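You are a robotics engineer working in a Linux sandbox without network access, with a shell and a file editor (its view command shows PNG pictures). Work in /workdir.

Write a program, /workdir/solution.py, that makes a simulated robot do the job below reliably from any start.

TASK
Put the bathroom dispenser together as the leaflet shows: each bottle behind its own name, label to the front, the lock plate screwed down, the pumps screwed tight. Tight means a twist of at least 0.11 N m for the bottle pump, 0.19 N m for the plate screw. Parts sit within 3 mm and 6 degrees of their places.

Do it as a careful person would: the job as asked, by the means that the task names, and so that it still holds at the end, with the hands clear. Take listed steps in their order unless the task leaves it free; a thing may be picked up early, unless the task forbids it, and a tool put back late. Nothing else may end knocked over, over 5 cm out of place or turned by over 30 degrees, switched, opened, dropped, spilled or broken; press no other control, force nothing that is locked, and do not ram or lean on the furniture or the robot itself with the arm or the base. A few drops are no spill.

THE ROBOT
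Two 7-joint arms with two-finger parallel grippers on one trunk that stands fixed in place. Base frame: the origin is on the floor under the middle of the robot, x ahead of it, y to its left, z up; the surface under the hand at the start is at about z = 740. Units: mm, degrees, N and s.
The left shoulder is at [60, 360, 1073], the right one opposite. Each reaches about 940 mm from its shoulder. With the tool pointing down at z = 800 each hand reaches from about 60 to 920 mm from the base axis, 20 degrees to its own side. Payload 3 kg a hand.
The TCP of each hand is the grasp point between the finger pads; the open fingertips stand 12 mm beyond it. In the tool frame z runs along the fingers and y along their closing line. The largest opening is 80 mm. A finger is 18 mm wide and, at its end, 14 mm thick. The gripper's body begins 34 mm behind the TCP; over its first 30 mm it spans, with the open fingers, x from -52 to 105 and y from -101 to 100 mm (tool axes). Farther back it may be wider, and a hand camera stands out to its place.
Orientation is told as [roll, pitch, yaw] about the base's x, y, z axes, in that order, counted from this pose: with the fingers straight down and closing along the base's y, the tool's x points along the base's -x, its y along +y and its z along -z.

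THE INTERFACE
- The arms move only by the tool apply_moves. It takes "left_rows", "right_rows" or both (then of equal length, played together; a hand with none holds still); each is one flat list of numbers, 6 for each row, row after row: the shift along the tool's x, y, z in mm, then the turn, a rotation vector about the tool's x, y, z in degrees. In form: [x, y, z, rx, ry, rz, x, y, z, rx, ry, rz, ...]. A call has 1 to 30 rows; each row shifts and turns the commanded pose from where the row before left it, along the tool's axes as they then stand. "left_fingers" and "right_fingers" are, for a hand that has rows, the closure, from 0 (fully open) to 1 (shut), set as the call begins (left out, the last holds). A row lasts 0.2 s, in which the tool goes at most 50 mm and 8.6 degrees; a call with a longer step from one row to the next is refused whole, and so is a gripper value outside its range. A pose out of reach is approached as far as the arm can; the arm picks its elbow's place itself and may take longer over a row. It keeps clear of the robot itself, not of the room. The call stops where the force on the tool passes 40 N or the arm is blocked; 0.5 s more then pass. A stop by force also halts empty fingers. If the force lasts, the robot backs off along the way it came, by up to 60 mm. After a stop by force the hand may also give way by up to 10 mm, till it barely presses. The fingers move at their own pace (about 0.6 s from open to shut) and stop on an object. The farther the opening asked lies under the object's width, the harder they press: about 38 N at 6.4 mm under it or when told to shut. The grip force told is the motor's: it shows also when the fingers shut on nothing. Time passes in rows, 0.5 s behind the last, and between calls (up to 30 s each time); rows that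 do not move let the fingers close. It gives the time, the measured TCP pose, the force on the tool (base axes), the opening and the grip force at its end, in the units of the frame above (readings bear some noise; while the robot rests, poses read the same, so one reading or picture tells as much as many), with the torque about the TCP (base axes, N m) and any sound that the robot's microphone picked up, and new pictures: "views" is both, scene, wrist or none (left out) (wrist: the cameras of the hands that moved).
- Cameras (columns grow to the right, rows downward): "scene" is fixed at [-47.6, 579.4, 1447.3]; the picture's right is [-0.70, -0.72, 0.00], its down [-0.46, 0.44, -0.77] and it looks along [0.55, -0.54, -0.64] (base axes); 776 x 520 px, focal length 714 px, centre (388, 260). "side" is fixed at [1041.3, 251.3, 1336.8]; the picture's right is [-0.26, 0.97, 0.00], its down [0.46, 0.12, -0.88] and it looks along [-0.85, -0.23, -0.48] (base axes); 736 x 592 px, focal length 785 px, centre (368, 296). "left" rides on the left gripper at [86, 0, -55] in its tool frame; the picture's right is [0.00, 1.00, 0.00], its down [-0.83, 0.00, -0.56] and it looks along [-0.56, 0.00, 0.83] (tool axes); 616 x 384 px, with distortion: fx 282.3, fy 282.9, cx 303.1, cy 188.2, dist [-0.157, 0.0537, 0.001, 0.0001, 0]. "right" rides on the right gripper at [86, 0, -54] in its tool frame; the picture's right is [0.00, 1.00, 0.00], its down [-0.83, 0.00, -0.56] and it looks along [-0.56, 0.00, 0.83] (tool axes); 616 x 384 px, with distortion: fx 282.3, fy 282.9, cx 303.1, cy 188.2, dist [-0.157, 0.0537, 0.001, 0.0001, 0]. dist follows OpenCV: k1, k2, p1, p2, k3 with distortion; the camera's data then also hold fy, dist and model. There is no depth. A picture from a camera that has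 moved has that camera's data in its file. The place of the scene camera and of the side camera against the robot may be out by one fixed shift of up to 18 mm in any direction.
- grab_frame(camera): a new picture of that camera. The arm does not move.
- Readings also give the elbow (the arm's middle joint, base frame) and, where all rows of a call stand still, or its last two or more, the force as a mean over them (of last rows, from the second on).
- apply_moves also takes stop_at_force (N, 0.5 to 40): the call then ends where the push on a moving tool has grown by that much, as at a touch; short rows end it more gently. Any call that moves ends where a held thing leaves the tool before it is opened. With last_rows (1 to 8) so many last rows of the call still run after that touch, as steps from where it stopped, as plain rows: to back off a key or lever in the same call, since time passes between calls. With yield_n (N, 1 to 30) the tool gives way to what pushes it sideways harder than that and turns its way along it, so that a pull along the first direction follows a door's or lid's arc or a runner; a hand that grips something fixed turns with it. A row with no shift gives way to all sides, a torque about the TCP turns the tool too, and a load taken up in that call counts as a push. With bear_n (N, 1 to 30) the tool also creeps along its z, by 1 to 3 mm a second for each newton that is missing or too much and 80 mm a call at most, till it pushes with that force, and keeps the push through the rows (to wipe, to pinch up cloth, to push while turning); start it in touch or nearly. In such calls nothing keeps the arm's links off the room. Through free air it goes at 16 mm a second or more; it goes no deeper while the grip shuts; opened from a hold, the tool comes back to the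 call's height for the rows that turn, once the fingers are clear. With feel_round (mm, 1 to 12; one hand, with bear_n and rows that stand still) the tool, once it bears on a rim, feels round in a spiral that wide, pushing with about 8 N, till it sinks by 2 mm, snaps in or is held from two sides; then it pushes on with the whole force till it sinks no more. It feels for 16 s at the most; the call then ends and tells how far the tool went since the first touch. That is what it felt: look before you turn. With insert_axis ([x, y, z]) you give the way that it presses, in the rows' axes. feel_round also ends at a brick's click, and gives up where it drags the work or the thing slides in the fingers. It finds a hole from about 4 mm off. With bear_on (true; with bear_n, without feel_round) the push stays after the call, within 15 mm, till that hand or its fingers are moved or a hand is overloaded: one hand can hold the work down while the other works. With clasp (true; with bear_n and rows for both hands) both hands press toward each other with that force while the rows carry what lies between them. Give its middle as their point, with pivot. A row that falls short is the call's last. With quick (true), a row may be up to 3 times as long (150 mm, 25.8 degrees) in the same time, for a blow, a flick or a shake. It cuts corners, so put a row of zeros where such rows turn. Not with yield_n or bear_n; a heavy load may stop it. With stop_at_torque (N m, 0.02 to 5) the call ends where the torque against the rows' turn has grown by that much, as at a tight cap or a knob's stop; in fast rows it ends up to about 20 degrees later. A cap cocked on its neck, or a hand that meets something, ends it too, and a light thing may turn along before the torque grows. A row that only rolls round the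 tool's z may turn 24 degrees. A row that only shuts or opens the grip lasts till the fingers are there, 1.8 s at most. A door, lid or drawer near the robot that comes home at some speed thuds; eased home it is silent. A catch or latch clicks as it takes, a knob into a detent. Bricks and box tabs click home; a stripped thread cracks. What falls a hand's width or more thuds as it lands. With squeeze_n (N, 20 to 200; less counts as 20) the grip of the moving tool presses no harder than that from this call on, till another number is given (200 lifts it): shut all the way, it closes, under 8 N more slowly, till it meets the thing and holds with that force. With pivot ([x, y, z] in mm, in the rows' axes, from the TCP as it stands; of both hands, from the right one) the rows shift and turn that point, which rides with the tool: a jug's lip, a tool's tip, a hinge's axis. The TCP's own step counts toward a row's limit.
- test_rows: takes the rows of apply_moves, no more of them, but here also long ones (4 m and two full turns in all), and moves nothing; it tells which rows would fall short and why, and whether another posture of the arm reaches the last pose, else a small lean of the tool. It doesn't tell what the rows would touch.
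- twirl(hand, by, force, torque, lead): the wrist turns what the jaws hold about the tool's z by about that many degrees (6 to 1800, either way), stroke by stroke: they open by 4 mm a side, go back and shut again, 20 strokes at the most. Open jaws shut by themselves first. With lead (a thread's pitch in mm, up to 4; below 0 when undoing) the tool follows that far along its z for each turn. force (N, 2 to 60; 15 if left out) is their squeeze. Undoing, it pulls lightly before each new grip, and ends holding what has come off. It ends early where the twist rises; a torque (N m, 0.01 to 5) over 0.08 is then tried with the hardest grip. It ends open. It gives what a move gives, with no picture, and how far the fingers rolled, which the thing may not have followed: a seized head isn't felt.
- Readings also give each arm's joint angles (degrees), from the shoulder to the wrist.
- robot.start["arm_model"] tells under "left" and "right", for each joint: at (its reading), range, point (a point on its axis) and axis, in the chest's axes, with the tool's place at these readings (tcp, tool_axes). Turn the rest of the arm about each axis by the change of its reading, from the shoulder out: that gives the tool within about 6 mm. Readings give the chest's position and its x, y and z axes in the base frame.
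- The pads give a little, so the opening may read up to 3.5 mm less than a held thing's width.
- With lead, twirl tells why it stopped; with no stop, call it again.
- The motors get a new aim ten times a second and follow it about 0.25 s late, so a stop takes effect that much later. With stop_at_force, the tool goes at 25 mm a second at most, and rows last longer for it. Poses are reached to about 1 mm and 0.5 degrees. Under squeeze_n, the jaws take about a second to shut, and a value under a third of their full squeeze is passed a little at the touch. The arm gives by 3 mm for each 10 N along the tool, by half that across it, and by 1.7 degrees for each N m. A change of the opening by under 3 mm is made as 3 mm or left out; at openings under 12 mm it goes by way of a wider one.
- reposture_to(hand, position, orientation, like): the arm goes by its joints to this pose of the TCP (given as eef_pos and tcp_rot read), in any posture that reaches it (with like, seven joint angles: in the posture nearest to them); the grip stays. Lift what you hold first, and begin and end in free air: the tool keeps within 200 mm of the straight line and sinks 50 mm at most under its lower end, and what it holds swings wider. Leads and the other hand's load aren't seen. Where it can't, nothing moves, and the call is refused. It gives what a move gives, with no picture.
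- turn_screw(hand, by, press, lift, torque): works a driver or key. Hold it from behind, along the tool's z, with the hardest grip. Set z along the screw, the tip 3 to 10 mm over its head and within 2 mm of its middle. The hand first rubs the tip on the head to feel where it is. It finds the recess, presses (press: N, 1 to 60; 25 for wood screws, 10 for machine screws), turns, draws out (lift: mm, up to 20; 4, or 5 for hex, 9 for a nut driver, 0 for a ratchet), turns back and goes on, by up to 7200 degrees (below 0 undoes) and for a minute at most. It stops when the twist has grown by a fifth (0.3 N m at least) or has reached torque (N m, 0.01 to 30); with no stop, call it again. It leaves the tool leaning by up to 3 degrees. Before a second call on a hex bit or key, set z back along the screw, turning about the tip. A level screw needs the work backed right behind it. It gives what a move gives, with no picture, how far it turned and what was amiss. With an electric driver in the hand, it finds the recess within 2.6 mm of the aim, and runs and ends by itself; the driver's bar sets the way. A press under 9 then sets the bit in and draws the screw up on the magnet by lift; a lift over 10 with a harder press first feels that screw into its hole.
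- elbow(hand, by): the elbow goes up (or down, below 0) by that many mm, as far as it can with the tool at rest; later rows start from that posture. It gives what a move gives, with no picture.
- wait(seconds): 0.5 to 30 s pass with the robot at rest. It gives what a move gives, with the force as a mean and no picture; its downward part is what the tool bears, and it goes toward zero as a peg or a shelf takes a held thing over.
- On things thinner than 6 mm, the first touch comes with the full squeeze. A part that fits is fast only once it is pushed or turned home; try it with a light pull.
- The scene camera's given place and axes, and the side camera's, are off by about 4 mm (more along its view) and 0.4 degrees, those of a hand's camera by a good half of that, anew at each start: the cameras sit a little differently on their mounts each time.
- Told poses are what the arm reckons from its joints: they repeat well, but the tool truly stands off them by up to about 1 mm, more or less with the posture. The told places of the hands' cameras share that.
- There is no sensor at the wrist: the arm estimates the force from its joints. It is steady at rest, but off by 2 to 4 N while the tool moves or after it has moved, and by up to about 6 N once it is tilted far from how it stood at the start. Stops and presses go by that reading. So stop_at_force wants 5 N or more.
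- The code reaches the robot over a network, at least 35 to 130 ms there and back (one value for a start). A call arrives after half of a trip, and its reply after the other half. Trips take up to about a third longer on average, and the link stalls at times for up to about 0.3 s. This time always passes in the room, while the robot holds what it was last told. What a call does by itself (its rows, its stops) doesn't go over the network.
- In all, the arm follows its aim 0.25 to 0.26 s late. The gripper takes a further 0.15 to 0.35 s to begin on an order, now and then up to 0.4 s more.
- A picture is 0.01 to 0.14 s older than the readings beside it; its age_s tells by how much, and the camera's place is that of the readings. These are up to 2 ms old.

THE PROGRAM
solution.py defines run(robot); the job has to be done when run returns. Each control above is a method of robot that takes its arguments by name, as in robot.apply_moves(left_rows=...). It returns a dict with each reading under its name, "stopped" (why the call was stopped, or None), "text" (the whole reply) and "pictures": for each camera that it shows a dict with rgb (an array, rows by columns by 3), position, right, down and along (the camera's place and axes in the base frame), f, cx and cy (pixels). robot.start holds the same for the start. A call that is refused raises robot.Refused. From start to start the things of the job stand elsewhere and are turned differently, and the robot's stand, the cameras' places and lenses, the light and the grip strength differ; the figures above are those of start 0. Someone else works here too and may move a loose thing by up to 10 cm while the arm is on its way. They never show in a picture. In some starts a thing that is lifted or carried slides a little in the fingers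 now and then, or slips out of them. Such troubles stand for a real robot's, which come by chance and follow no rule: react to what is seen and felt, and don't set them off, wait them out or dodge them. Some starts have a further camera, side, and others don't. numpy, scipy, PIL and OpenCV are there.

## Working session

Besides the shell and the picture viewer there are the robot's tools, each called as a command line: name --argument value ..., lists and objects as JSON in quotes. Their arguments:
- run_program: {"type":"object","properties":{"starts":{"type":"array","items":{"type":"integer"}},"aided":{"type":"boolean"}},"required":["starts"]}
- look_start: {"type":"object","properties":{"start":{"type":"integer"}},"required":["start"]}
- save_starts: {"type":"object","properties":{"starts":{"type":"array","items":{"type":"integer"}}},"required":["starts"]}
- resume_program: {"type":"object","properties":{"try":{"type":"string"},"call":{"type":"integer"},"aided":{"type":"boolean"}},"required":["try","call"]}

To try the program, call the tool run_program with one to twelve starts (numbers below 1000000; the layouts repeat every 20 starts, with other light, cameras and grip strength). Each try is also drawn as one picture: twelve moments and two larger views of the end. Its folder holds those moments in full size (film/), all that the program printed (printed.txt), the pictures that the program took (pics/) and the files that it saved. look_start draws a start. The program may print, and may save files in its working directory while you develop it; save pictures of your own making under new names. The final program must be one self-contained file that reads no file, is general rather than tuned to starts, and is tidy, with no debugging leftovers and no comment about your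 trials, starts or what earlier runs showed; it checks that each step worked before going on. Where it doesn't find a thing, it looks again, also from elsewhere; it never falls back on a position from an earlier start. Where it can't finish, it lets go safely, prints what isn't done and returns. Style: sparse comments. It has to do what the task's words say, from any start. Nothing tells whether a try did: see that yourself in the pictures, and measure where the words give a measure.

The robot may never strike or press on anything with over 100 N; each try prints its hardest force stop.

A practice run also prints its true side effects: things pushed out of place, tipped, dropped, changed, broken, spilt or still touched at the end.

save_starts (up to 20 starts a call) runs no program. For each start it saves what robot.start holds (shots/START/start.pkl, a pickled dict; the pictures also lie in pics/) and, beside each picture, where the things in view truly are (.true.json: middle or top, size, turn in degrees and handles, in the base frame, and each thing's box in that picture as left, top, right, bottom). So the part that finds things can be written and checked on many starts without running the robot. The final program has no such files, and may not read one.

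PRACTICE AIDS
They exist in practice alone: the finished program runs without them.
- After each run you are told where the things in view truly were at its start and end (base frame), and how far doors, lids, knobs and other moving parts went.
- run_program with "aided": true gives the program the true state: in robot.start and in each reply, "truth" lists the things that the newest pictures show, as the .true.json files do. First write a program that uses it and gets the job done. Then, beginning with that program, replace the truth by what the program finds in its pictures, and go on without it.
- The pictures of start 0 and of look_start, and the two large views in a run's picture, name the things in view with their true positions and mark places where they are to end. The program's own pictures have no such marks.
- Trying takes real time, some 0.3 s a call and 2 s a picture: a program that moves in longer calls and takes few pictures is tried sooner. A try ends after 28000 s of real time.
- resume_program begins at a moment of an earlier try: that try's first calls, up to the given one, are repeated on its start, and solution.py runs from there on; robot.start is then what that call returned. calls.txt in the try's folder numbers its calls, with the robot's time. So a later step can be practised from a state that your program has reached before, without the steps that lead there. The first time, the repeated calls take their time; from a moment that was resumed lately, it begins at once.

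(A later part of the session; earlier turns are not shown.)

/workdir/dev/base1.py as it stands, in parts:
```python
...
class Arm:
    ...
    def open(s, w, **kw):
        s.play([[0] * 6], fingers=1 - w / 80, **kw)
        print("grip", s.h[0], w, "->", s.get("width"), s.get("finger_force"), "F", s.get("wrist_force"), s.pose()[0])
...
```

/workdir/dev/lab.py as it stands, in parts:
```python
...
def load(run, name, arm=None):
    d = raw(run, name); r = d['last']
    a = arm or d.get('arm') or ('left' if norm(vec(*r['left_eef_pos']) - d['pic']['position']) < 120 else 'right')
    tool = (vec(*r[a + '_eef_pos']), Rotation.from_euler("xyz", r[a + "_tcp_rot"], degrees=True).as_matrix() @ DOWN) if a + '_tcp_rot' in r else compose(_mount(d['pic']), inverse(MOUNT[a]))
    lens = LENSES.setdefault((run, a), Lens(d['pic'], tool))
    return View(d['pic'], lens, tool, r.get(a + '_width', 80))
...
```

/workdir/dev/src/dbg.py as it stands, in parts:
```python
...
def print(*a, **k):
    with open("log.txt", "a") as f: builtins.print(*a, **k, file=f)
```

```bash
cd /workdir; cat dev/src/c_shapes.py
```

```text
# ---------------------------------------------------------------- shapes

class Solid:
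    """A convex piece of a thing. Its tone tells whether it is lighter (1) or darker (-1) than what is round it."""

    def __init__(self, corners, colour=None, tone=0, outlined=True):
        self.corners, self.colour, self.tone, self.outlined = np.array(corners, float), colour, tone, outlined
        planes = np.unique(ConvexHull(self.corners).equations.round(4), axis=0)
        self.normals, self.offsets = planes[:, :3], planes[:, 3]

    def distance(self, points):
        return (points @ self.normals.T + self.offsets).max(-1)

    def crossed(self, origin, points, far=1.0, grow=0.0):
        """Whether the rays from the origin to the points (times `far`) pass through it."""
        height = self.normals @ origin + self.offsets - grow
        slope = (points - origin) @ self.normals.T
        t = -height / np.where(np.abs(slope) < 1e-9, 1e-9, slope)
        enter, leave = np.where(slope < -1e-9, t, -np.inf).max(1), np.where(slope > -1e-9, t, np.inf).min(1)
        return np.maximum(enter, 0) < np.minimum(leave, far)

    def surface(self, spacing):
        low, high = self.corners.min(0), self.corners.max(0)
        points = lattice(*[np.linspace(a, b, int((b - a) / spacing) + 2) for a, b in zip(low, high)])
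        points = points[np.abs(self.distance(points)) < 0.6 * spacing]
        heights = points @ self.normals.T + self.offsets
        points = points - heights.max(1)[:, None] * self.normals[heights.argmax(1)]
        return np.vstack([self.corners, points[self.distance(points) < 0.5]])


def block(xs, ys, zs, *look, **options):
    return Solid(lattice(xs, ys, zs), *look, **options)


def rod(profile, *look, at=(0, 0), **options):
    """A solid of revolution along z from (z, radius) pairs."""
    return Solid(np.vstack([ring((*at, z), r) for z, r in profile]), *look, **options)


# How a thing can rest: its tilt, the height of its origin, the yaws that look different.
Stance = namedtuple("Stance", "tilt height yaws")
# The tool's pose in the thing's frame, the opening on the way there, the width then held.
Grasp = namedtuple("Grasp", "pose opening width cost", defaults=[0.0])


class Model:
    """Solids, rims (closed lines with the tone inside them) and spots (colour, weight, points)."""

    def __init__(self, solids, rims=(), spots=(), stances=(), grasps=(), spacing=6.0):
        self.solids, self.rims, self.spots, self.stances, self.grasps = solids, rims, spots, stances, grasps
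        self.spacing = spacing
        self.corners = np.vstack([solid.corners for solid in solids])

    @cached_property
    def cloud(self):
        return np.vstack([solid.surface(self.spacing) for solid in self.solids])


class Thing:
    """A model at a pose. While a hand carries it, the pose is kept in the tool's frame."""

    def __init__(self, model, pose, name="", found=True):
        self.model, self.local, self.name, self.found = model, pose, name, found
        self.carrier, self.match = None, 0.0

    @property
    def pose(self):
        return compose(self.carrier.pose, self.local) if self.carrier else self.local

    @pose.setter
    def pose(self, pose):
        self.local = compose(inverse(self.carrier.pose), pose) if self.carrier else pose

    def pass_to(self, carrier):
        pose, self.carrier = self.pose, carrier
        self.pose = pose

    @property
    def p(self):
        return self.pose[0]

    @property
    def R(self):
        return self.pose[1]

    @property
    def yaw(self):
        return heading(self.R[:, 0])

    @property
    def lies(self):
        return abs(self.R[2, 2]) < 0.7

    @property
    def middle(self):
        return carry(self.pose, (self.model.corners.min(0) + self.model.corners.max(0)) / 2)

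    def at(self, *local):
        return carry(self.pose, vec(*local))

    def seat(self, *local):
        return self.at(*local), self.R

    def hides(self, origin, points, grow=0.0):
        back = inverse(self.pose)
        origin, points = carry(back, origin), carry(back, points)
        return np.any([solid.crossed(origin, points, grow=grow) for solid in self.model.solids], axis=0)


def rectangle(half_x, half_y, z):
    return vec((1, 1, 0), (-1, 1, 0), (-1, -1, 0), (1, -1, 0)) * (half_x, half_y, 0) + Z * z


def border(half_x, half_y, z, n=(5, 12)):
    return np.vstack([lattice(np.linspace(-half_x, half_x, n[0]), (-half_y, half_y), z),
                      lattice((-half_x, half_x), np.linspace(-half_y, half_y, n[1]), z)])


def from_above(points, yaws, opening, width):
    """Grasps in the order of their points and yaws, the earlier ones preferred."""
    return [Grasp((vec(*p), hand(yaw)), opening, width, i + 0.3 * (j // 2))
            for i, p in enumerate(points) for j, yaw in enumerate(yaws)]


PALM = Solid(np.vstack([lattice((-19, 19), (-102, 102), (-110, -39)), lattice((-18, 18), (-97, 97), -34),
                        ring((0, 0, -97), 32, 8)]))
HAND_BODY = [block((-53, -19), (-16, 16), (-81, -45)), block((75, 108), (-13, 13), (-83, -47)),
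             Solid(np.vstack([lattice(20, (-8, 8), (-102, -86)), lattice(80, (-8, 8), (-78, -62))])),
             rod([(-300, 62), (-150, 62), (-108, 46)]), block((-25, 25), (-88, 0), (-155, -108))]


@lru_cache(None)
def gripper(opening, whole=True):
    solids, inner = [], opening / 2
    for side in (1, -1):
        solids.append(block((-9.5, 9.5), (side * inner, side * (inner + 14.5)), (-8, 12)))
        solids.append(Solid(np.vstack([lattice((-10, 10), (side * inner, side * (inner + 15)), -4),
                                       lattice((-11, 11), (side * (inner + 6), side * (inner + 29)), -34)])))
    return Model(solids + [PALM] + HAND_BODY * whole, spacing=10.0)


LEVEL = np.eye(3)
BOARD_THICKNESS = 10.0
STANDS = ((-70, -205), (-30, -295), (60, -225))
STAND_HEIGHT = 110.0
SCREW_HOLES = ((-100, 85), (-100, 145))
BLOCK_HEIGHT = 16.0
REST_HEIGHT = 12.0
POCKETS = (70.0, 0.0, -70.0)
POCKET_FLOOR, POCKET_RIM = 12.0, 38.0
POSTS = (122.0, -122.0)
POST_HEIGHT = 122.0
PLATE_THICKNESS = 5.0
BOTTLE_HEIGHT = 134.0

FIXTURES = Model(
    [rod([(0, 12), (STAND_HEIGHT, 12)], "grey", at=at) for at in STANDS]
    + [block((-112, -88), (73, 157), (0, BLOCK_HEIGHT), "wood")]
    + [block((-45, 5), (y - 5, y + 5), (0, REST_HEIGHT), "wood", outlined=False) for y in (-90, 90)], spacing=4.0)

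BOARD = Model(
    FIXTURES.solids + [block((-140, 140), (-340, 340), (-BOARD_THICKNESS, 0), "board")],
    spots=[("wood", 1.0, border(132, 332, 0)), ("wood", -1.0, border(152, 352, 0))],
    stances=[Stance(LEVEL, 0, range(-32, 33, 4))])

LEAFLET = Model([Solid(np.vstack([lattice((152, 162), (-300, 300), -10), lattice((280, 290), (-300, 300), 260)]))],
                spacing=14.0)

HOLDER = Model(
    [block((-42, 42), (-136.3, 136.3), (4, 10.5), "dark", -1)]
    + [block((-30, 30), (y - 30, y + 30), (10.5, POCKET_RIM), "dark", -1, outlined=False) for y in POCKETS]
    + [rod([(10.5, 8), (POST_HEIGHT, 8)], "grey", at=(0, y), outlined=False) for y in POSTS],
    rims=[(ring((0, y, POST_HEIGHT), 8.2), 1) for y in POSTS],
    spots=[("dark", 1.0, border(36, 130, 11)), ("dark", -1.0, border(50, 144, 4))],
    stances=[Stance(LEVEL, 0, range(-90, 90, 3))])
NAME_TAG = lattice(-30, np.arange(-22, 23, 2), (16, 19, 22, 25))

PLATE = Model(
    [block((-22, 22), (-134, 134), (0, PLATE_THICKNESS), "light", outlined=False)],
    rims=[(rectangle(22, 134, PLATE_THICKNESS), 1)]
    + [(ring((0, y, PLATE_THICKNESS), 13), -1) for y in POCKETS]
    + [(ring((0, y, PLATE_THICKNESS), 2.75, 12), -1) for y in POSTS],
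    spots=[("light", 1.0, border(18, 130, 6)), ("light", -0.6, border(28, 140, 6)),
           ("light", -0.4, np.vstack([ring((0, y, 6), 7, 4) for y in POCKETS]))],
    stances=[Stance(LEVEL, height, range(-90, 90, 3)) for height in (REST_HEIGHT, 0)],
    grasps=from_above([(0, y, z) for z in (6, 12.7) for y in (0, 20, -20)], (90, -90), 60, 44))


def bottle_model(colour):
    walls = [lattice((-a, a), (-b, b), (2.5, 107)) for a, b in ((24.8, 23), (23, 24.8))]
    body = np.vstack(walls + [rectangle(23, 23, z) for z in (0, 109)])
    return Model(
        [Solid(body, colour), rod([(109, 12.3), (BOTTLE_HEIGHT, 12.3)], colour)],
        rims=[(ring((0, 0, BOTTLE_HEIGHT), 8.9), -1)],
        spots=[(colour, 0.6, border(20, 20, 102, (3, 3))), (colour, 0.4, border(20, 20, 24, (3, 3))),
               (colour, -0.4, border(32, 32, 102, (4, 4))), (colour, -0.4, border(32, 32, 24, (4, 4)))],
        stances=[Stance(LEVEL, 0, range(0, 90, 6)), Stance(spin(Y * 90), 25, range(0, 360, 6))],
        grasps=from_above([(0, 0, 104)], (90, -90, 0, 180), 66, 50))


BOTTLES = {name: bottle_model(colour)
           for name, colour in (("shampoo", "orange"), ("shower gel", "green"), ("lotion", "light"))}
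LABEL = lattice(-25, np.arange(-17, 18), np.arange(43, 86)).reshape(35, 43, 3)

# A pump's origin is where its collar is gripped, and its nozzle points along -x.
PUMP_STANDING, PUMP_LOOSE, PUMP_TIGHT = 3.0, 9.5, 3.0
PUMP_TUBE = 108.0
PUMP_PITCH, PUMP_TURNS = 3.0, 2
NOZZLE = lattice((-19, -22, -25, -28), 0, 24.5)
PUMP = Model(
    [rod([(17, 10.5), (29, 10.5)], "dark", -1), rod([(3, 5), (17, 5)], "grey", outlined=False),
     rod([(-16, 16.5), (3, 16.5)], "dark", -1), rod([(-36, 7.25), (-16, 7.25)], "light", 1),
     rod([(-PUMP_TUBE, 2.75), (-36, 2.75)], "light", 1), block((-29.5, 0), (-3.5, 3.5), (21, 28), "dark", -1)],
    spots=[("dark", 0.4, lattice((-12, 0, 12), 0, (-12, -2))), ("dark", 0.3, lattice((-6, 6), 0, (20, 26))),
           ("dark", 0.2, NOZZLE), ("grey", 0.6, lattice(0, 0, np.arange(-104, -20, 8))),
           ("grey", -0.4, lattice((-9, 9), 0, np.arange(-104, -40, 16))), ("dark", -0.5, lattice((-24, 24), 0, (-12, -2)))],
    stances=[Stance(spin(Y * 90) @ spin(Z * roll), 16.5, range(0, 360, 3)) for roll in (115, -115)],
    grasps=from_above([(0, 0, 0)], (0, 180, 20, 200, -20, 160), 50, 33), spacing=4.0)

# A screw's origin is the top of its head.
SCREW_LENGTH, SCREW_HEAD, SCREW_LOOSE = 16.0, 4.0, 9.0
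SCREW = Model(
    [rod([(-SCREW_HEAD, 4.5), (-1, 4.5), (0, 3.7)], "grey"), rod([(-SCREW_LENGTH, 2.5), (-SCREW_HEAD, 2.5)], "grey")],
    spots=[("grey", 0.5, lattice(0, (-3, 0, 3), -2)), ("grey", 0.5, lattice(0, 0, (-6, -10, -14))),
           ("grey", -0.5, lattice(0, (-6, 6), (-10, -14))),
           ("grey", -0.5, vec((0, 0, 4), (0, 8, -2), (0, -8, -2), (0, 0, -20)))],
    stances=[Stance(spin(Y * 78), 5.2, range(0, 360, 12))],
    grasps=from_above([(0, 0, 8.7)], [yaw + half for yaw in range(0, 180, 30) for half in (0, 180)], 20, 9), spacing=2.0)

# The driver's origin is the end of its handle.
DRIVER_TIP = vec(0, 0, 204)
DRIVER = Model(
    [rod([(0, 9), (4, 14.5), (11, 16.7), (22, 16.5)], "yellow"), rod([(22, 16.5), (48, 16.5), (78, 13)], "dark", -1),
     rod([(78, 13), (96, 13.5), (102, 10.5), (105.5, 7.5)], "yellow"), rod([(105.5, 2.7), (190, 2.7)], "grey"),
     rod([(190, 2.7), (199, 2.7), (DRIVER_TIP[2], 1)], "dark", -1)],
    spots=[("yellow", 0.4, lattice(0, (-8, 0, 8), (8, 16))), ("yellow", 0.4, lattice(0, (-6, 0, 6), (86, 98))),
           ("dark", 0.4, lattice(0, (-8, 8), (32, 50, 68))), ("grey", 0.3, lattice(0, 0, np.arange(115, 200, 12))),
           ("dark", -0.3, lattice(0, (-24, 24), (32, 50, 68)))],
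    stances=[Stance(spin(Y * 92.8), 16.8, range(0, 360, 3))],
    grasps=[Grasp((Z * 29, spin(Z * roll)), 56, 31) for roll in (0, 90, 180, 270)], spacing=4.0)
```

```bash
cd /workdir; cat dev/src/d_vision.py; cat dev/src/dbg.py; cat dev/lab.py
```

```text
# ---------------------------------------------------------------- vision

# log(green / red) and log(blue / green), counted from the board's wood
HUES = {"wood": (0, 0), "shadow": (-0.08, -0.15), "plain": (0.21, 0.37), "table": (0.41, 0.28),
        "green": (0.66, 0.15), "orange": (-0.17, -0.42), "yellow": (0.15, -0.24)}
PAD_THICKNESS = 9.4
FLAT = vec(20, 20, 0, 0, 0, 20)


def ramp(value, low, high):
    return np.clip((value - low) / (high - low), 0, 1)


def sample(image, pixels):
    shape = pixels.shape[:-1]
    flat = np.float32(pixels).reshape(-1, 2)
    pad = np.vstack([flat, np.zeros((256 - len(flat) % 256, 2), np.float32)]).reshape(-1, 256, 2)
    values = cv2.remap(image, pad, None, cv2.INTER_LINEAR, borderMode=cv2.BORDER_REPLICATE)
    return values.reshape(-1, *image.shape[2:])[:len(flat)].reshape(shape + image.shape[2:])


def camera_pose(picture):
    axes = np.column_stack([picture[k] for k in ("right", "down", "along")])
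    return vec(*picture["position"]), Rotation.from_matrix(axes).as_matrix()


class Lens:
    """One hand's camera, with what is learned about it: the error of its mount, and how it sees the wood."""

    def __init__(self, picture, tool):
        self.mount = compose(inverse(tool), camera_pose(picture))
        self.focal, self.centre = vec(picture["f"], picture.get("fy", picture["f"])), vec(picture["cx"], picture["cy"])
        self.distortion = picture.get("dist", [0] * 5)
        self.size = vec(*picture["rgb"].shape[1::-1])
        self.error = np.zeros(6)
        self.wood = None

    def project(self, local):
        depth = np.maximum(local[..., 2], 0.4 * np.linalg.norm(local, axis=-1))
        x, y = local[..., 0] / depth, local[..., 1] / depth
        k1, k2, p1, p2, k3 = self.distortion
        r2 = x * x + y * y
        gain = 1 + r2 * (k1 + r2 * (k2 + r2 * k3))
        x, y = x * gain + 2 * p1 * x * y + p2 * (r2 + 2 * x * x), y * gain + p1 * (r2 + 2 * y * y) + 2 * p2 * x * y
        return np.stack([x, y], -1) * self.focal + self.centre


class Sight:
    """What a hand's camera takes in with the tool at a pose. `moving` maps things in the way to their poses."""

    def __init__(self, lens, tool, opening, moving):
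        self.lens, self.opening = lens, opening
        self.hand = Thing(gripper(round(opening), False), tool)
        self.moving = {thing: Thing(thing.model, pose) for thing, pose in moving.items()}

    @property
    def eye(self):
        return compose(compose(self.hand.pose, self.lens.mount), (self.lens.error[:3], spin(self.lens.error[3:])))

    def project(self, points):
        origin, axes = self.eye
        return self.lens.project((points - origin) @ axes)

    def framed(self, pixels, margin=3):
        return np.all((pixels > margin) & (pixels < self.lens.size - margin), axis=-1)

    def blinds(self, others, subject=None):
        moving = [copy for thing, copy in self.moving.items() if thing is not subject]
        return [self.hand, *moving, *(thing for thing in others if thing is not subject)]

    def sees(self, points, others=(), subject=None, grow=1.0):
        seen, origin = self.framed(self.project(points)), self.eye[0]
        for thing in self.blinds(others, subject):
            if seen.any():
                seen[seen] = ~thing.hides(origin, points[seen], grow)
        return seen


class View(Sight):
    """A picture, with a map for each colour."""

    def __init__(self, picture, lens, tool, opening, moving):
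        super().__init__(lens, (tool[0], camera_pose(picture)[1] @ lens.mount[1].T), opening, moving)
        smooth = cv2.GaussianBlur(np.float32(picture["rgb"]), (0, 0), 0.8) + 3
        red, green, blue = smooth.transpose(2, 0, 1)
        warm = (green > 0.6 * red) & (green < 0.88 * red) & (blue > 0.45 * green) & (blue < 0.78 * green) & (red > 50)
        if lens.wood is None or warm.mean() > 0.2:
            lens.wood = np.median(smooth[warm], axis=0) if warm.any() else vec(150, 115, 74)
        self.rgb = np.float32(smooth / lens.wood[1])
        logs = np.log(smooth / lens.wood)
        self.shade = np.float32(logs[..., 1])
        a, b = logs[..., 1] - logs[..., 0], logs[..., 2] - logs[..., 1]
        cost = np.stack([2 * (a - u) ** 2 + (b - v) ** 2 for u, v in HUES.values()]) / 0.04
        odds = np.exp(cost.min(0) - cost)
        black = ramp(-self.shade, 1.1, 1.5)
        maps = {name: share * (1 - black) for name, share in zip(HUES, odds / odds.sum(0))}
        maps["wood"] += maps.pop("shadow")
        maps["dark"] = np.maximum(maps["plain"] * ramp(-self.shade, 0.0, 0.5), black)
        maps["light"] = maps["plain"] * ramp(self.shade, -0.3, 0.15)
        maps["grey"] = maps["plain"] + black
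        self.maps = {name: np.float32(share) for name, share in maps.items()}

    def open_area(self, others):
        area = np.ones(self.shade.shape, np.uint8)
        for thing in self.blinds(others):
            for solid in thing.model.solids:
                corners = carry(thing.pose, solid.corners)
                pixels = self.project(np.vstack([corners, (corners + corners[::-1]) / 2]))
                if solid is not PALM and self.framed(pixels, -150).any():
                    cv2.fillConvexPoly(area, cv2.convexHull(np.int32(pixels)), 0)
        return np.float32(cv2.erode(area, np.ones((3, 3), np.uint8)))


def share_of(colour, points, views, others=(), subject=None):
    """The colour's share at those of the points that the views show."""
    shares = [sample(view.maps[colour], view.project(points))[view.sees(points, others, subject)] for view in views]
    return np.concatenate(shares)


def lettering(view, points):
    """How much dark print a grid of points shows."""
    patch = sample(view.shade, view.project(points))
    return float(np.percentile(cv2.morphologyEx(patch, cv2.MORPH_BLACKHAT, np.ones((9, 9))), 92))


def search(model, stance, views, centre, half, others=(), best=3):
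    """Slides the model's spots over the level plane through `centre`. Returns the likeliest poses."""
    spots = [(colour, weight / len(points), point)
             for colour, weight, points in model.spots for point in points @ stance.tilt.T]
    radius = max(norm(point[:2]) for _, _, point in spots)
    cell = float(np.clip(radius / 50, 1.5, 5))
    pad = int(radius / cell) + 2
    nx, ny = (int(h / cell) for h in half)
    grid = lattice(np.arange(-nx - pad, nx + pad + 1), np.arange(-ny - pad, ny + pad + 1), 0) * cell
    grid = grid.reshape(2 * (nx + pad) + 1, -1, 3) + centre + Z * stance.height
    areas = [view.open_area(others) for view in views]

    @lru_cache(None)
    def layer(colour, z):
        total, count = 0.03, 0.1
        for view, area in zip(views, areas):
            pixels = view.project(grid + Z * z)
            seen = sample(area, pixels) * view.framed(pixels)
            total, count = total + seen * sample(view.maps[colour], pixels), count + seen
        return np.float32(total / count)

    top = np.full((2 * nx + 1, 2 * ny + 1), -9, np.float32)
    top_yaw = np.zeros_like(top)
    for yaw in stance.yaws:
        score, R = np.zeros_like(top), spin(Z * yaw)
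        for colour, weight, point in spots:
            i, j = pad + np.rint((R @ point)[:2] / cell).astype(int)
            score += weight * layer(colour, 3 * round(point[2] / 3))[i:i + 2 * nx + 1, j:j + 2 * ny + 1]
        top_yaw[score > top] = yaw
        top = np.maximum(top, score)
    poses = []
    for _ in range(best):
        i, j = np.unravel_index(top.argmax(), top.shape)
        poses.append((grid[i + pad, j + pad], spin(Z * top_yaw[i, j]) @ stance.tilt))
        cv2.circle(top, (int(j), int(i)), 4, -9, -1)
    return poses


def outline(thing, view, others=()):
    """Visible points of a thing's edges in its own frame, their outward directions in the picture, their tones."""
    pose = thing.pose
    to_camera = compose(inverse(view.eye), pose)
    eye = inverse(to_camera)[0]
    loops = [(rim, tone, None) for rim, tone in thing.model.rims]
    for solid in thing.model.solids:
        local = carry(to_camera, solid.corners)
        if solid.outlined and local[:, 2].min() > 5:
            hull = cv2.convexHull(np.float32(1000 * local[:, :2] / local[:, 2:]), returnPoints=False)[:, 0]
            loops.append((solid.corners[hull], solid.tone, solid))
    found = [(np.zeros((0, 3)), np.zeros((0, 2)), np.zeros(0))]
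    for loop, tone, owner in loops:
        loop = np.vstack([loop, loop[:1]])
        pixels = view.lens.project(carry(to_camera, loop))
        run = np.concatenate([[0], np.cumsum(np.linalg.norm(np.diff(pixels, axis=0), axis=1))])
        n = int(np.clip(run[-1] / 3, 16, 150))
        marks = (np.arange(n) + 0.5) / n * run[-1]
        points, before, after = (np.column_stack([np.interp((marks + d) % run[-1], run, loop[:, k]) for k in range(3)])
                                 for d in (0, -1, 1))
        along = unit(view.lens.project(carry(to_camera, after)) - view.lens.project(carry(to_camera, before)) + 1e-9)
        turning = np.sign(np.sum(pixels[:-1, 0] * pixels[1:, 1] - pixels[1:, 0] * pixels[:-1, 1]))
        keep = np.ones(n, bool)
        for solid in thing.model.solids:
            if solid is not owner:
                alike = owner is not None and solid.colour == owner.colour
                keep &= ~solid.crossed(eye, points, far=9 if alike else 1, grow=0.6 if alike else -0.3)
        found.append((points[keep], turning * along[keep, ::-1] * (1, -1), np.full(keep.sum(), tone)))
    points, outward, tones = (np.concatenate(column) for column in zip(*found))
    seen = view.sees(carry(pose, points), others, thing)
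    return points[seen], outward[seen], tones[seen]


def seams(view):
    """The outline of the lines where the black pads meet the fingers."""
    y = view.opening / 2 + PAD_THICKNESS
    points = np.vstack([lattice(np.linspace(-7, 6, 16), (-y, y), -5), lattice(9, (-y, y), np.linspace(-3, 8, 16))])
    ahead = points + np.repeat([X, -Z], 32, axis=0)
    along = unit(view.project(carry(view.hand.pose, ahead)) - view.project(carry(view.hand.pose, points)))
    across = along[:, ::-1] * (1, -1)
    return points, across * np.sign(across[:, :1] * points[:, 1:2]), -np.ones(len(points))


def nearest_edges(view, pixels, outward, tones, reach):
    """For each outline point: how far off the likeliest edge lies, and how strong it is."""
    steps = np.arange(-reach - 1, reach + 1.01, 0.5)
    profile = sample(view.rgb, pixels[:, None] + steps[:, None] * outward[:, None])
    drop = profile[:, :-2] - profile[:, 2:]
    strength = np.select([tones[:, None] > 0, tones[:, None] < 0],
                         [1.3 * drop[..., 2], -0.8 * (drop[..., 0] + drop[..., 1])], np.linalg.norm(drop, axis=-1))
    left, middle, right = strength[:, :-2], strength[:, 1:-1], strength[:, 2:]
    peaks = np.where((middle >= left) & (middle >= right), np.maximum(middle, 0), 0)
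    k = (np.sqrt(peaks) * np.exp(-0.5 * (steps[2:-2] / reach) ** 2)).argmax(1)
    rows = np.arange(len(k))
    left, middle, right = left[rows, k], middle[rows, k], right[rows, k]
    between = np.clip((right - left) / (2 * (2 * middle - left - right) + 1e-6), -0.5, 0.5)
    return steps[2:-2][k] + 0.5 * between, peaks[rows, k]


def fit(thing, views, others=(), play=FLAT, frame=LEVEL, reaches=(6, 4, 3, 2, 2), lens=None):
    """Moves a thing till its edges lie on those in the views. Returns how well they match, from 0 to 1.

    `play` is how far it may shift and turn along the frame's axes. With `lens`, that one's mount is corrected too.
    """
    p, R = thing.pose
    spread = np.concatenate([play, [2, 2, 4, 0.3, 0.3, 0.3] if lens else []])
    free = np.flatnonzero(spread)
    x = np.concatenate([np.zeros(6), lens.error if lens else []])

    def misses(x):
        thing.pose = p + frame @ x[:3], spin(frame @ x[3:6]) @ R
        if lens:
            lens.error = x[6:].copy()
        return np.concatenate([((view.project(carry(owner.pose, points)) - edges) * outward).sum(1)
                               for owner, view, points, outward, edges in pairs])

    for reach in reaches:
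        seen = [(thing, view, *outline(thing, view, others)) for view in views]
        count = sum(len(entry[2]) for entry in seen)
        if lens:
            seen += [(view.hand, view, *seams(view)) for view in views]
        pairs, weights = [], []
        for owner, view, points, outward, tones in seen:
            pixels = view.project(carry(owner.pose, points))
            offset, strength = nearest_edges(view, pixels, outward, tones, reach)
            pairs.append((owner, view, points, outward, pixels + offset[:, None] * outward))
            weights.append(ramp(strength, 0.02, 0.10))
        weights, miss = np.concatenate(weights), misses(x)
        J = np.column_stack([(misses(x + 0.01 * np.eye(len(x))[k]) - miss) / 0.01 for k in free])
        step, stiffness = np.zeros(len(free)), spread[free] ** -2.0
        for _ in range(6):
            w = weights / (1 + ((miss + J @ step) / (0.3 * reach)) ** 2)
            step = -np.linalg.solve(J.T * w @ J + np.diag(stiffness), J.T * w @ miss + stiffness * x[free])
        x[free] += step
        good = weights * (np.abs(misses(x)) < 1.2)
    colours = np.concatenate([share_of(colour, carry(thing.pose, points), views, others, thing)
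                              for colour, weight, points in thing.model.spots if weight > 0])
    thing.match = good[:count].sum() / max(count, 10) * ramp((colours.sum() + 0.3) / (len(colours) + 1), 0.08, 0.3)
    return thing.match


import pickle
np.set_printoptions(suppress=True, precision=1, linewidth=220)
_call = Link.call
def _logged(self, control, **a):
    r = _call(self, control, **a)
    for l in r["text"].split("\n"):
        if l and not l.startswith(("time", "left_", "right_", "chest", "left joints", "right joints", "stops so far")) and "picture" not in l: print("   >>", l[:200])
    return r
Link.call = _logged
def T(link, name): return [t for t in link.now["truth"] if name in t["name"]]
def ts(link, name): return [(t["centre"], t["yaw"], t["tilt"]) for t in T(link, name)]
def st(arm, tag=""):
    print(tag, arm.name[0], arm.pose[0], arm.read("tcp_rot"), "F", arm.read("wrist_force"), "Tz", arm.read("torque")[2], "w", arm.width, "q", np.round(arm.read("joint angles")).astype(int), "t", arm.link.now["time"])
def shot(arm, name):
    r = arm.link.robot.grab_frame(camera=arm.name); pic = r["pictures"][arm.name]
    pickle.dump(dict(pic=dict(pic), truth=r.get("truth"), arm=arm.name, last={k: v for k, v in arm.link.now.items() if k not in ("pictures", "truth")}), open(f"{name}.pkl", "wb"))
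    return pic
import builtins
def print(*a, **k):
    with open("log.txt", "a") as f: builtins.print(*a, **k, file=f)
# offline bench: loads the sources and saved pictures
import glob, os, pickle, sys, time
import numpy as np
np.set_printoptions(suppress=True, precision=2, linewidth=220)
SRC = sorted(glob.glob('/workdir/dev/src/[a-z]_*.py'))
exec(compile(''.join(open(f).read() for f in SRC), 'src', 'exec'), globals())
RUNS = sorted(glob.glob('/workdir/runs/01[78]_start*'), key=lambda s: int(s.split('start')[1]))
def raw(run, name): return pickle.load(open(f'{run}/{name}.pkl', 'rb'))
def truth(run):
    out = {}
    for f in sorted(glob.glob(run + '/*.pkl')):
        for t in pickle.load(open(f, 'rb')).get('truth') or []: out[(t['name'], tuple(np.round(np.array(t['centre']) / 8)))] = t
    return list(out.values())
def named(tr, n): return [t for t in tr if n in t['name']]
def grid(ims, cols, out, sc=1):
    H = max(i.shape[0] for i in ims); W = max(i.shape[1] for i in ims); rows = (len(ims) + cols - 1) // cols
    M = np.zeros((rows * (H + 2), cols * (W + 2), 3), np.uint8)
    for k, i in enumerate(ims):
        if i.ndim == 2: i = np.dstack([i] * 3)
        M[k // cols * (H + 2):k // cols * (H + 2) + i.shape[0], k % cols * (W + 2):k % cols * (W + 2) + i.shape[1]] = i
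    if sc != 1: M = cv2.resize(M, None, fx=sc, fy=sc, interpolation=cv2.INTER_AREA if sc < 1 else cv2.INTER_CUBIC)
    cv2.imwrite('/workdir/viz/' + out, M[:, :, ::-1])
LENSES = {}
_s0 = pickle.load(open('/workdir/shots/0/start.pkl', 'rb'))
def _mount(pic): return vec(*pic["position"]), np.column_stack([pic[k] for k in ("right", "down", "along")])
MOUNT = {a: compose(inverse((vec(*_s0[a + '_eef_pos']), Rotation.from_euler("xyz", _s0[a + "_tcp_rot"], degrees=True).as_matrix() @ DOWN)), _mount(_s0['pictures'][a])) for a in ('left', 'right')}
MOUNT = {'left': (vec(86.1, 0, -53.9), MOUNT['left'][1]), 'right': (vec(85.7, 0, -55), MOUNT['right'][1])}
def load(run, name, arm=None):
    d = raw(run, name); r = d['last']
    a = arm or d.get('arm') or ('left' if norm(vec(*r['left_eef_pos']) - d['pic']['position']) < 120 else 'right')
    tool = (vec(*r[a + '_eef_pos']), Rotation.from_euler("xyz", r[a + "_tcp_rot"], degrees=True).as_matrix() @ DOWN) if a + '_tcp_rot' in r else compose(_mount(d['pic']), inverse(MOUNT[a]))
    lens = LENSES.setdefault((run, a), Lens(d['pic'], tool))
    return View(d['pic'], lens, tool, r.get(a + '_width', 80))
def draw(view, things, sc=2, crop=None, others=(), dots=True, size=None):
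    im = cv2.resize(view.picture['rgb'], None, fx=sc, fy=sc, interpolation=cv2.INTER_CUBIC)
    for t in things:
        P, n, tone = outline(t, view, [o for o in (*things, *others) if o is not t])
        if len(P) and dots:
            for u, k in zip(view.project(carry(t.pose, P)), tone):
                cv2.circle(im, tuple(np.int32(((u + .5) * sc - .5) * 16)), 12, {0: (255, 0, 255), 1: (255, 0, 0), -1: (0, 255, 255)}[int(k)], -1, cv2.LINE_AA, 4)
    if crop is not None:
        u = np.int32(view.project(vec(*crop)) * sc); w, h = size or (300, 300)
        im = np.pad(im, ((2000, 2000), (2000, 2000), (0, 0)))[2000 + u[1] - h // 2:2000 + u[1] + h // 2, 2000 + u[0] - w // 2:2000 + u[0] + w // 2]
    return np.ascontiguousarray(im[::-1, ::-1])
def classes(view):
    col = dict(wood=(150, 100, 40), table=(150, 220, 200), green=(0, 200, 0), orange=(255, 100, 0), yellow=(255, 255, 0), dark=(0, 0, 200), light=(255, 255, 255))
    return np.uint8(np.clip(sum(view.maps[k][..., None] * vec(*c) for k, c in col.items()), 0, 255) * (0.5 + 0.5 * view.open_area([])[..., None]))[::-1, ::-1]

def calibrated(run):
    tr = truth(run); q = named(tr, 'lock')[0]; h = named(tr, 'holder')[0]; out = {}
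    for a, names in (('r', ['r0', 'r1', 'r2']), ('l', ['l0', 'l1', 'l2'])):
        vs = [load(run, n) for n in names]
        P = Thing(PLATE, upright((*q['centre'][:2], 762))); H = Thing(HOLDER, upright((*h['centre'][:2], 750)))
        fit([P], vs, others=[H], lens=vs[0].lens, play=vec(20, 20, 5, 0, 0, 20), reaches=(8, 6, 4, 3, 2, 2, 2))
        out[a] = P, vs
    return tr, at_height(named(tr, 'dispenser job board')[0]['centre'], 750), out
def resid(thing, view, others=(), reach=2):
    p, o, t = outline(thing, view, others); px = view.project(carry(thing.pose, p)); off, s = nearest_edges(view, px, o, t, reach)
    return p, off * np.linalg.norm(carry(thing.pose, p) - view.eye[0], axis=1) / 282, s
```

View /workdir/start0/pics/000_scene.png

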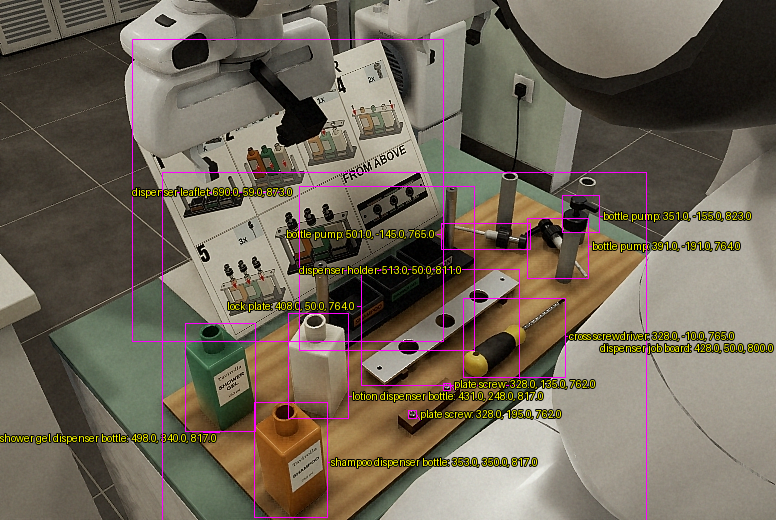

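View /workdir/start0/pics/000_side.png

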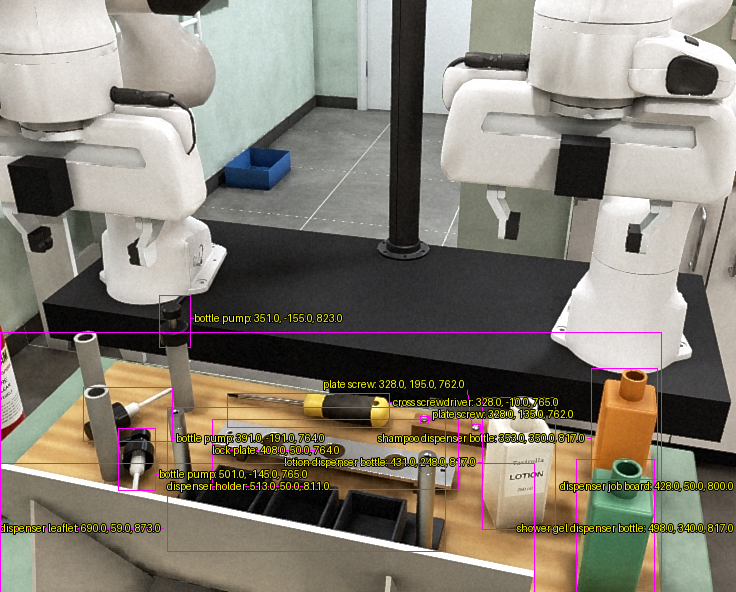

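```bash
cd /workdir; cat dev/e12.py; cat dev/e9.py | head -120; ls runs | tail -30; cat dev/t6.py
```

```text
CAM = vec(86, 0, -55)
def view(at, dist, yaw, pitch=0, off=25):
    R = hand(yaw, pitch)
    ray = R @ vec(-np.sin(np.radians(off)), 0, np.cos(np.radians(off)))
    return at - ray * dist - R @ CAM, R
def run(robot):
    link = Link(robot); L, R = Arm(link, "left"), Arm(link, "right")
    B = at_height(T(link, "board")[0]["centre"], 750)
    def see(arm, name, *a, **k):
        pose = view(*a, **k); room = arm.room([pose])[0]
        if room < 3: print("skip", name, pose[0], room); return
        try: arm.go(pose, rest=1)
        except Trouble as e: print(name, e)
        shot(arm, name); st(arm, name)
    L.go((vec(400, 420, 1100), hand(0)))
    see(R, "r0", vec(478, -80, 750), 470, 0, 22)
    see(R, "r1", B + vec(10, 0, 20), 240, 0)
    see(R, "r2", B + vec(0, 0, 20), 240, 170)
    see(R, "r3", B + vec(-10, -240, 50), 270, 170)
    see(R, "r4", B + vec(-10, -240, 50), 270, 90)
    see(R, "r5", B + vec(-10, -240, 50), 270, 0, 15)
    R.go((vec(400, -430, 1100), hand(0)))
    see(L, "l0", vec(478, 120, 750), 470, 0, 22)
    see(L, "l1", B + vec(10, 0, 20), 240, 0)
    see(L, "l7", B + vec(-100, 90, 10), 215, 0, 15)
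    see(L, "l2", B + vec(0, 0, 20), 240, -170)
    see(L, "l5", B + vec(0, 260, 80), 270, -170, -8)
    see(L, "l4", B + vec(0, 260, 80), 270, -75, -8)
    see(L, "l3", B + vec(0, 260, 80), 270, 30, -8)
def run(robot):
    b = Bot(robot); L, R = b.L, b.R
    tip = V(-1.8, 0.0, 176)
    def tp():
        p, Rm = R.pose(); return p + Rm @ tip
    def raw(rows, **kw):
        b.last = robot.apply_moves(right_rows=[float(v) for r in rows for v in r], **kw); b.extra(); return b.last["stopped"]
    def tr(): return [(t["centre"][2], t["yaw"]) for t in b.T("plate screw", False)[1:] + b.T("holder", False)]
    print([robot.apply_moves(right_rows=[0] * 6)["right_torque"][2] for i in range(6)])
    print([robot.apply_moves(right_rows=[0] * 30)["right_torque"][2] for i in range(6)])
    print([robot.wait(seconds=1)["right_torque"][2] for i in range(6)])
    raw([[0] * 6] * 3, bear_n=12)
    for j in range(30):
        st = raw([[0, 0, 0, 0, 0, 4]] * (5 if j < 3 else 2) + [[0] * 6] * 4, pivot=list(tip), bear_n=12)
        print(j, tp(), R.get("wrist_force"), R.get("torque")[2], R.get("tcp_rot"), tr(), st)
    print(b.last["text"])
003_start0
004_start6
005_start6
006_start6
007_start6
008_start6
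009_start6
010_start6
011_start6
012_start6
013_start6
014_start6
015_start6
016_start6
017_start20
017_start22
017_start24
017_start29
017_start30
017_start37
018_start21
018_start27
018_start28
018_start31
018_start32
018_start33
018_start34
018_start35
018_start38
018_start39
exec(open('/workdir/dev/lab.py').read())
ims=[]; keep={}
def turn_nozzle(p,vv,others):
    poses=[(p.p,p.R@spin(Z*a)) for a in range(0,360,8)]
    sc=[likeness(NOZZLE,q,vv,others) for q in poses]; p.pose=poses[int(np.argmax(sc))]; return max(sc)
for run in RUNS:
    tr,B,out=calibrated(run); t0=time.time(); B[2]=out['r'][0].p[2]-12
    fix=Thing(FIXTURES,upright(B)); holder=Thing(HOLDER,upright(B+(85,0,0))); plate=out['l'][0]
    vv=[load(run,n) for n in ('r3','r4','r5')]; txt=''; ps=[]
    for at in STANDS:
        p=Thing(PUMP,upright(B+(*at,113))); s=likeness(PUMP_TOP,p.pose,vv); n=turn_nozzle(p,vv,[])
        fit([p],vv,[fix],play=vec(3,3,0,0,0,20)); txt+=' %.2f n%.2f m%.2f y%4.0f|'%(s,n,p.match,p.yaw)
        if s>0.6: ps.append(p)
    ly=[]
    for k in range(3-len(ps)):
        f=search(PUMP,vv,B+(0,-230,16.5),(150,120),range(0,360,3),others=[fix,holder]+ps+ly,cell=2,tip=spin(Y*90))
        p=Thing(PUMP,f[0][1]); o=[fix,holder]+ps+ly; n=turn_nozzle(p,vv,o)
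        fr=f[0][1][1]
        fit([p],vv,o,play=vec(2,20,20,20,3,20),frame=fr); ly.append(p)
        txt+=' L %.2f/%.2f n%.2f m%.2f %s ax %s noz %.0f'%(f[0][0],f[1][0],n,p.match,p.p-B,p.R[:,2],np.degrees(np.arcsin(-p.R[2,0])))
        if len(ims)<8: ims.append(draw(vv[2],[p],sc=2,crop=p.at(0,0,-40),size=(440,400),others=o))
    keep[run]=(B,[p.pose for p in ps],[p.pose for p in ly])
    print(run[-2:],txt,'%.1fs'%(time.time()-t0))
grid(ims,4,'m1.png',1); pickle.dump(keep,open('/tmp/pumps.pkl','wb'))
```

```bash
cd /workdir; cat dev/t3.py; echo ------; cat dev/t5.py; echo ------; cat dev/t7.py | head -50; echo -----; cat dev/e10.py | head -60; python3 -c "
import pickle
d=pickle.load(open('shots/0/start.pkl','rb')); print(d.keys()); print(d['pictures']['left'].keys())
import json; print(json.load(open('shots/0/pics/000_scene.true.json')) if 0 else '')
"; ls shots/0 shots/0/pics
```

```text
exec(open('/workdir/dev/lab.py').read())
def err(t,tr,name,dy=90):
    q=named(tr,name)[0]; return '%s %5.1f %5.1f %4.1f m%.2f'%(name[:3],*(t.p[:2]-q['centre'][:2]),wrap(t.yaw-q['yaw']-dy,180),t.match)
ims=[]
for run in RUNS:
    tr=truth(run); t0=time.time()
    v=load(run,'r0')
    s,pose=search(BOARD,[v],vec(480,-50,750),(220,260),range(-20,21,4),cell=5,best=1)[0]
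    board=fit([Thing(BOARD,pose)],[v],reaches=(6,4,3,2))
    s1,pose=search(HOLDER,[v],board.p,(150,340),range(-90,90,3),cell=3,best=1)[0]
    holder=fit([Thing(HOLDER,pose)],[v])
    s2,pose=search(PLATE,[v],board.p+Z*12,(150,340),range(-90,90,3),cell=3,best=1)[0]
    plate=fit([Thing(PLATE,pose)],[v])
    print(run[-2:],'%.2f %.2f %.2f'%(s,s1,s2),err(board,tr,'board'),err(holder,tr,'holder'),err(plate,tr,'lock'),'%.1fs'%(time.time()-t0),end=' ')
    for a in 'rl':
        vs=[load(run,a+'1'),load(run,a+'2')]; lens=vs[0].lens
        P,H=Thing(PLATE,plate.pose),Thing(HOLDER,holder.pose)
        fit([P,H],vs,play=vec(20,20,0,0,0,20),lens=lens,reaches=(8,6,4,3,2,2,2))
        print('\n      ',a,err(H,tr,'holder'),err(P,tr,'lock'),lens.error,end='')
        if run in (RUNS[0],RUNS[5]) and a=='r': ims+=[draw(x,[P,H],sc=2,crop=(P.p+H.p)/2,size=(1100,600)) for x in vs]
    print()
grid(ims,2,'m1.png',0.9)
------
exec(open('/workdir/dev/lab.py').read())
ims=[]
def lying(tilt): return spin(Y*tilt)
for run in RUNS:
    tr,B,out=calibrated(run); t0=time.time()
    board=Thing(FIXTURES,upright(B)); holder=Thing(HOLDER,upright(B+(85,0,0))); plate=out['l'][0]
    vv=[load(run,n) for n in ('l0','l3','l4','l5')]; bs=[]; txt=''
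    for c,n in (('orange','shampoo'),('green','gel'),('light','lotion')):
        f=search(BOTTLES[c],vv,B,(170,370),range(0,90,6),cell=3,best=2)
        b=Thing(BOTTLES[c],f[0][1]); bs.append(b); txt+=' %.2f/%.2f'%(f[0][0],f[1][0])
    for b in bs: fit([b],vv[1:],[o for o in bs if o is not b])
    for b,n in zip(bs,('shampoo','gel','lotion')):
        q=named(tr,n)[0]; sc=[]
        for k in range(4):
            pose=compose(b.pose,upright((0,0,0),90*k)); P=carry(pose,lattice(-25,np.arange(-16,17),np.arange(44,85))); best=-1
            for v in vv[1:]:
                facing=unit(v.eye[0]-P.mean(0))@-pose[1][:,0]
                seen=v.sees(P,[o for o in bs if o is not b])
                if facing>0.25 and seen.mean()>0.7:
                    g=sample(v.shade,v.project(P))[seen]; best=max(best,np.percentile(g,70)-np.percentile(g,3))
            sc.append(best)
        k=round(wrap(q['yaw']+90-b.yaw)/90)%4; sc=np.roll(sc,-k)
        txt+=' | %4.1f %4.1f %4.1f m%.2f %s'%(*(b.p-q['centre'])[:2],wrap(b.yaw-q['yaw'],90),b.match,' '.join('%.2f'%s if s>-1 else ' -- ' for s in sc))
    print(run[-2:],txt,'%.1fs'%(time.time()-t0))
------
import os; os.environ['OMP_NUM_THREADS']='1'; os.environ['OPENBLAS_NUM_THREADS']='1'
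exec(open('/workdir/dev/lab.py').read())
keep=pickle.load(open('/tmp/pumps.pkl','rb'))
def clearance(pose,solids,cloud):
    local=carry(inverse(pose),cloud)
    return min(min(s.distance(local).min() for s in solids), min(carry(pose,s.corners)[:,2].min() for s in solids)-750+5)
for run,(B,st,ly) in keep.items():
    if run[-2:] in ('29','34'): continue
    for i,pose in enumerate(ly):
        things=[Thing(FIXTURES,upright(B)),Thing(HOLDER,upright(B+(85,0,0))),Thing(LEAFLET,upright(B)),Thing(DRIVER,(B+(-100,42,16.2),spin(X*92.8))),Thing(PLATE,upright(B+(85,0,122)))]+[Thing(BOTTLES['green'],upright(B+(85,y,12))) for y in POCKETS]+[Thing(PUMP,q) for j,q in enumerate(ly) if j!=i]+[Thing(PUMP,upright(B+(85,y,148))) for y in POCKETS[:len(st)]]
        cloud=np.vstack([carry(t.pose,t.model.cloud) for t in things]); cloud=cloud[np.linalg.norm(cloud-pose[0],axis=1)<200]; cloud=cloud[::2]
        ax=pose[1][:,2]; h=heading(ax); out=[]
        for z,op,up,base in ((-7,42,4,0),(-27,24,8,0),(-55,16,8,0),(-80,16,8,0),(-102,16,8,0),(-6.5,30,23.5,90)):
            best=(-99,); S=HAND_BODY+fingers(op)
            for skew,roll,pitch,flip in itertools.product((0,-12,12,-24,24),(0,-12,12),(0,-15,15,-30,30),(0,180)):
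                R=hand(h+flip+base+skew,pitch)@spin(X*roll); p=carry(pose,Z*z)+Z*up
                c=clearance((p,R),S,cloud)
                if min(c,5)>min(best[0],5): c=min([c]+[clearance((p+Z*d,R),S,cloud) for d in (20,40,70)])
                if min(c,5)>min(best[0],5): best=(c,skew,roll,pitch)
            out.append('%d: %4.1f %3d %3d %3d'%(z,*best))
        print(run[-2:],' | '.join(out),flush=True)
-----
def run(robot):
    b = Bot(robot); L, R = b.L, b.R
    L.state("L"); R.state("R")
    def raw(rows, **kw):
        b.last = robot.apply_moves(right_rows=[float(v) for r in rows for v in r], **kw); b.extra(); return b.last["stopped"]
    def tr(): return [(t["centre"], t["yaw"], t["tilt"]) for t in b.T("pump", False) if t["centre"][2] > 830] + [(t["centre"], t["yaw"]) for t in b.T("holder", False)]
    L.go(L.p + V(0, 0, 60)); L.go(V(400, 400, 1080), ori(0, 0, 0))
    for P, N in (((408, -155), (561, 50)), ((448, -245), (562.3, 120))):
        R.go(V(R.p[0], R.p[1], 1030)); R.open(70)
        R.go(V(*P, 1000), ori(0, 0, 0)); R.go(V(*P, 920), still=1); R.shot(f"pump_over{P[0]}")
        R.go(V(*P, 863), step=20, still=2); R.open(0, squeeze_n=30); R.shot(f"pump_grip{P[0]}")
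        R.go(V(*P, 1030), step=30, still=1); R.shot(f"pump_held{P[0]}")
        R.go(V(*N, 1030), ori(0, 0, 180), still=1); R.shot(f"pump_above{P[0]}")
        R.go(V(*N, 935), step=20, still=1, stop_at_force=10)
        R.go(V(*N, 890), step=2, stop_at_force=6); R.shot(f"pump_in{P[0]}"); print(tr())
        for k in range(6):
            st = None
            raw([[0] * 6] * 2, bear_n=4)
            for j in range(3):
                st = raw([[0, 0, 0, 0, 0, 15]] * 4 + [[0] * 6] * 2, bear_n=4, stop_at_torque=0.3)
                print(k, j, R.pose()[0], R.get("wrist_force"), R.get("torque")[2], R.get("tcp_rot"), R.get("width"), tr(), st)
                if st: break
            if st: break
            raw([[0] * 6], right_fingers=0.1); R.sync()
            z = R.p[2]
            raw([[0, 0, 0, 0, 0, -22.5]] * 8); R.sync(); R.go(V(*N, z))
            raw([[0] * 6], right_fingers=1, squeeze_n=40)
        for j in range(6):
            raw([[0, 0, 0, 0, 0, 3]] * 2 + [[0] * 6] * 3)
            print("more", R.pose()[0], R.get("wrist_force"), R.get("torque")[2], R.get("tcp_rot"), R.get("width"), tr())
        raw([[0] * 6], right_fingers=0.4); R.sync(); R.up(60); R.shot(f"pump_done{P[0]}")
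dict_keys(['stopped', 'text', 'time', 'left_eef_pos', 'left_tcp_rot', 'left_wrist_force', 'left_torque', 'left_width', 'left_finger_force', 'left_joint angles', 'left_elbow', 'right_eef_pos', 'right_tcp_rot', 'right_wrist_force', 'right_torque', 'right_width', 'right_finger_force', 'right_joint angles', 'right_elbow', 'chest position', 'chest axes', 'pictures', 'arm_model'])
dict_keys(['position', 'right', 'down', 'along', 'f', 'cx', 'cy', 'fy', 'dist', 'model', 'age_s', 'rgb'])

shots/0:
pics
start.pkl

shots/0/pics:
000_left.json
000_left.png
000_left.true.json
000_right.json
000_right.png
000_right.true.json
000_scene.json
000_scene.png
000_scene.true.json
000_side.json
000_side.png
000_side.true.json
```

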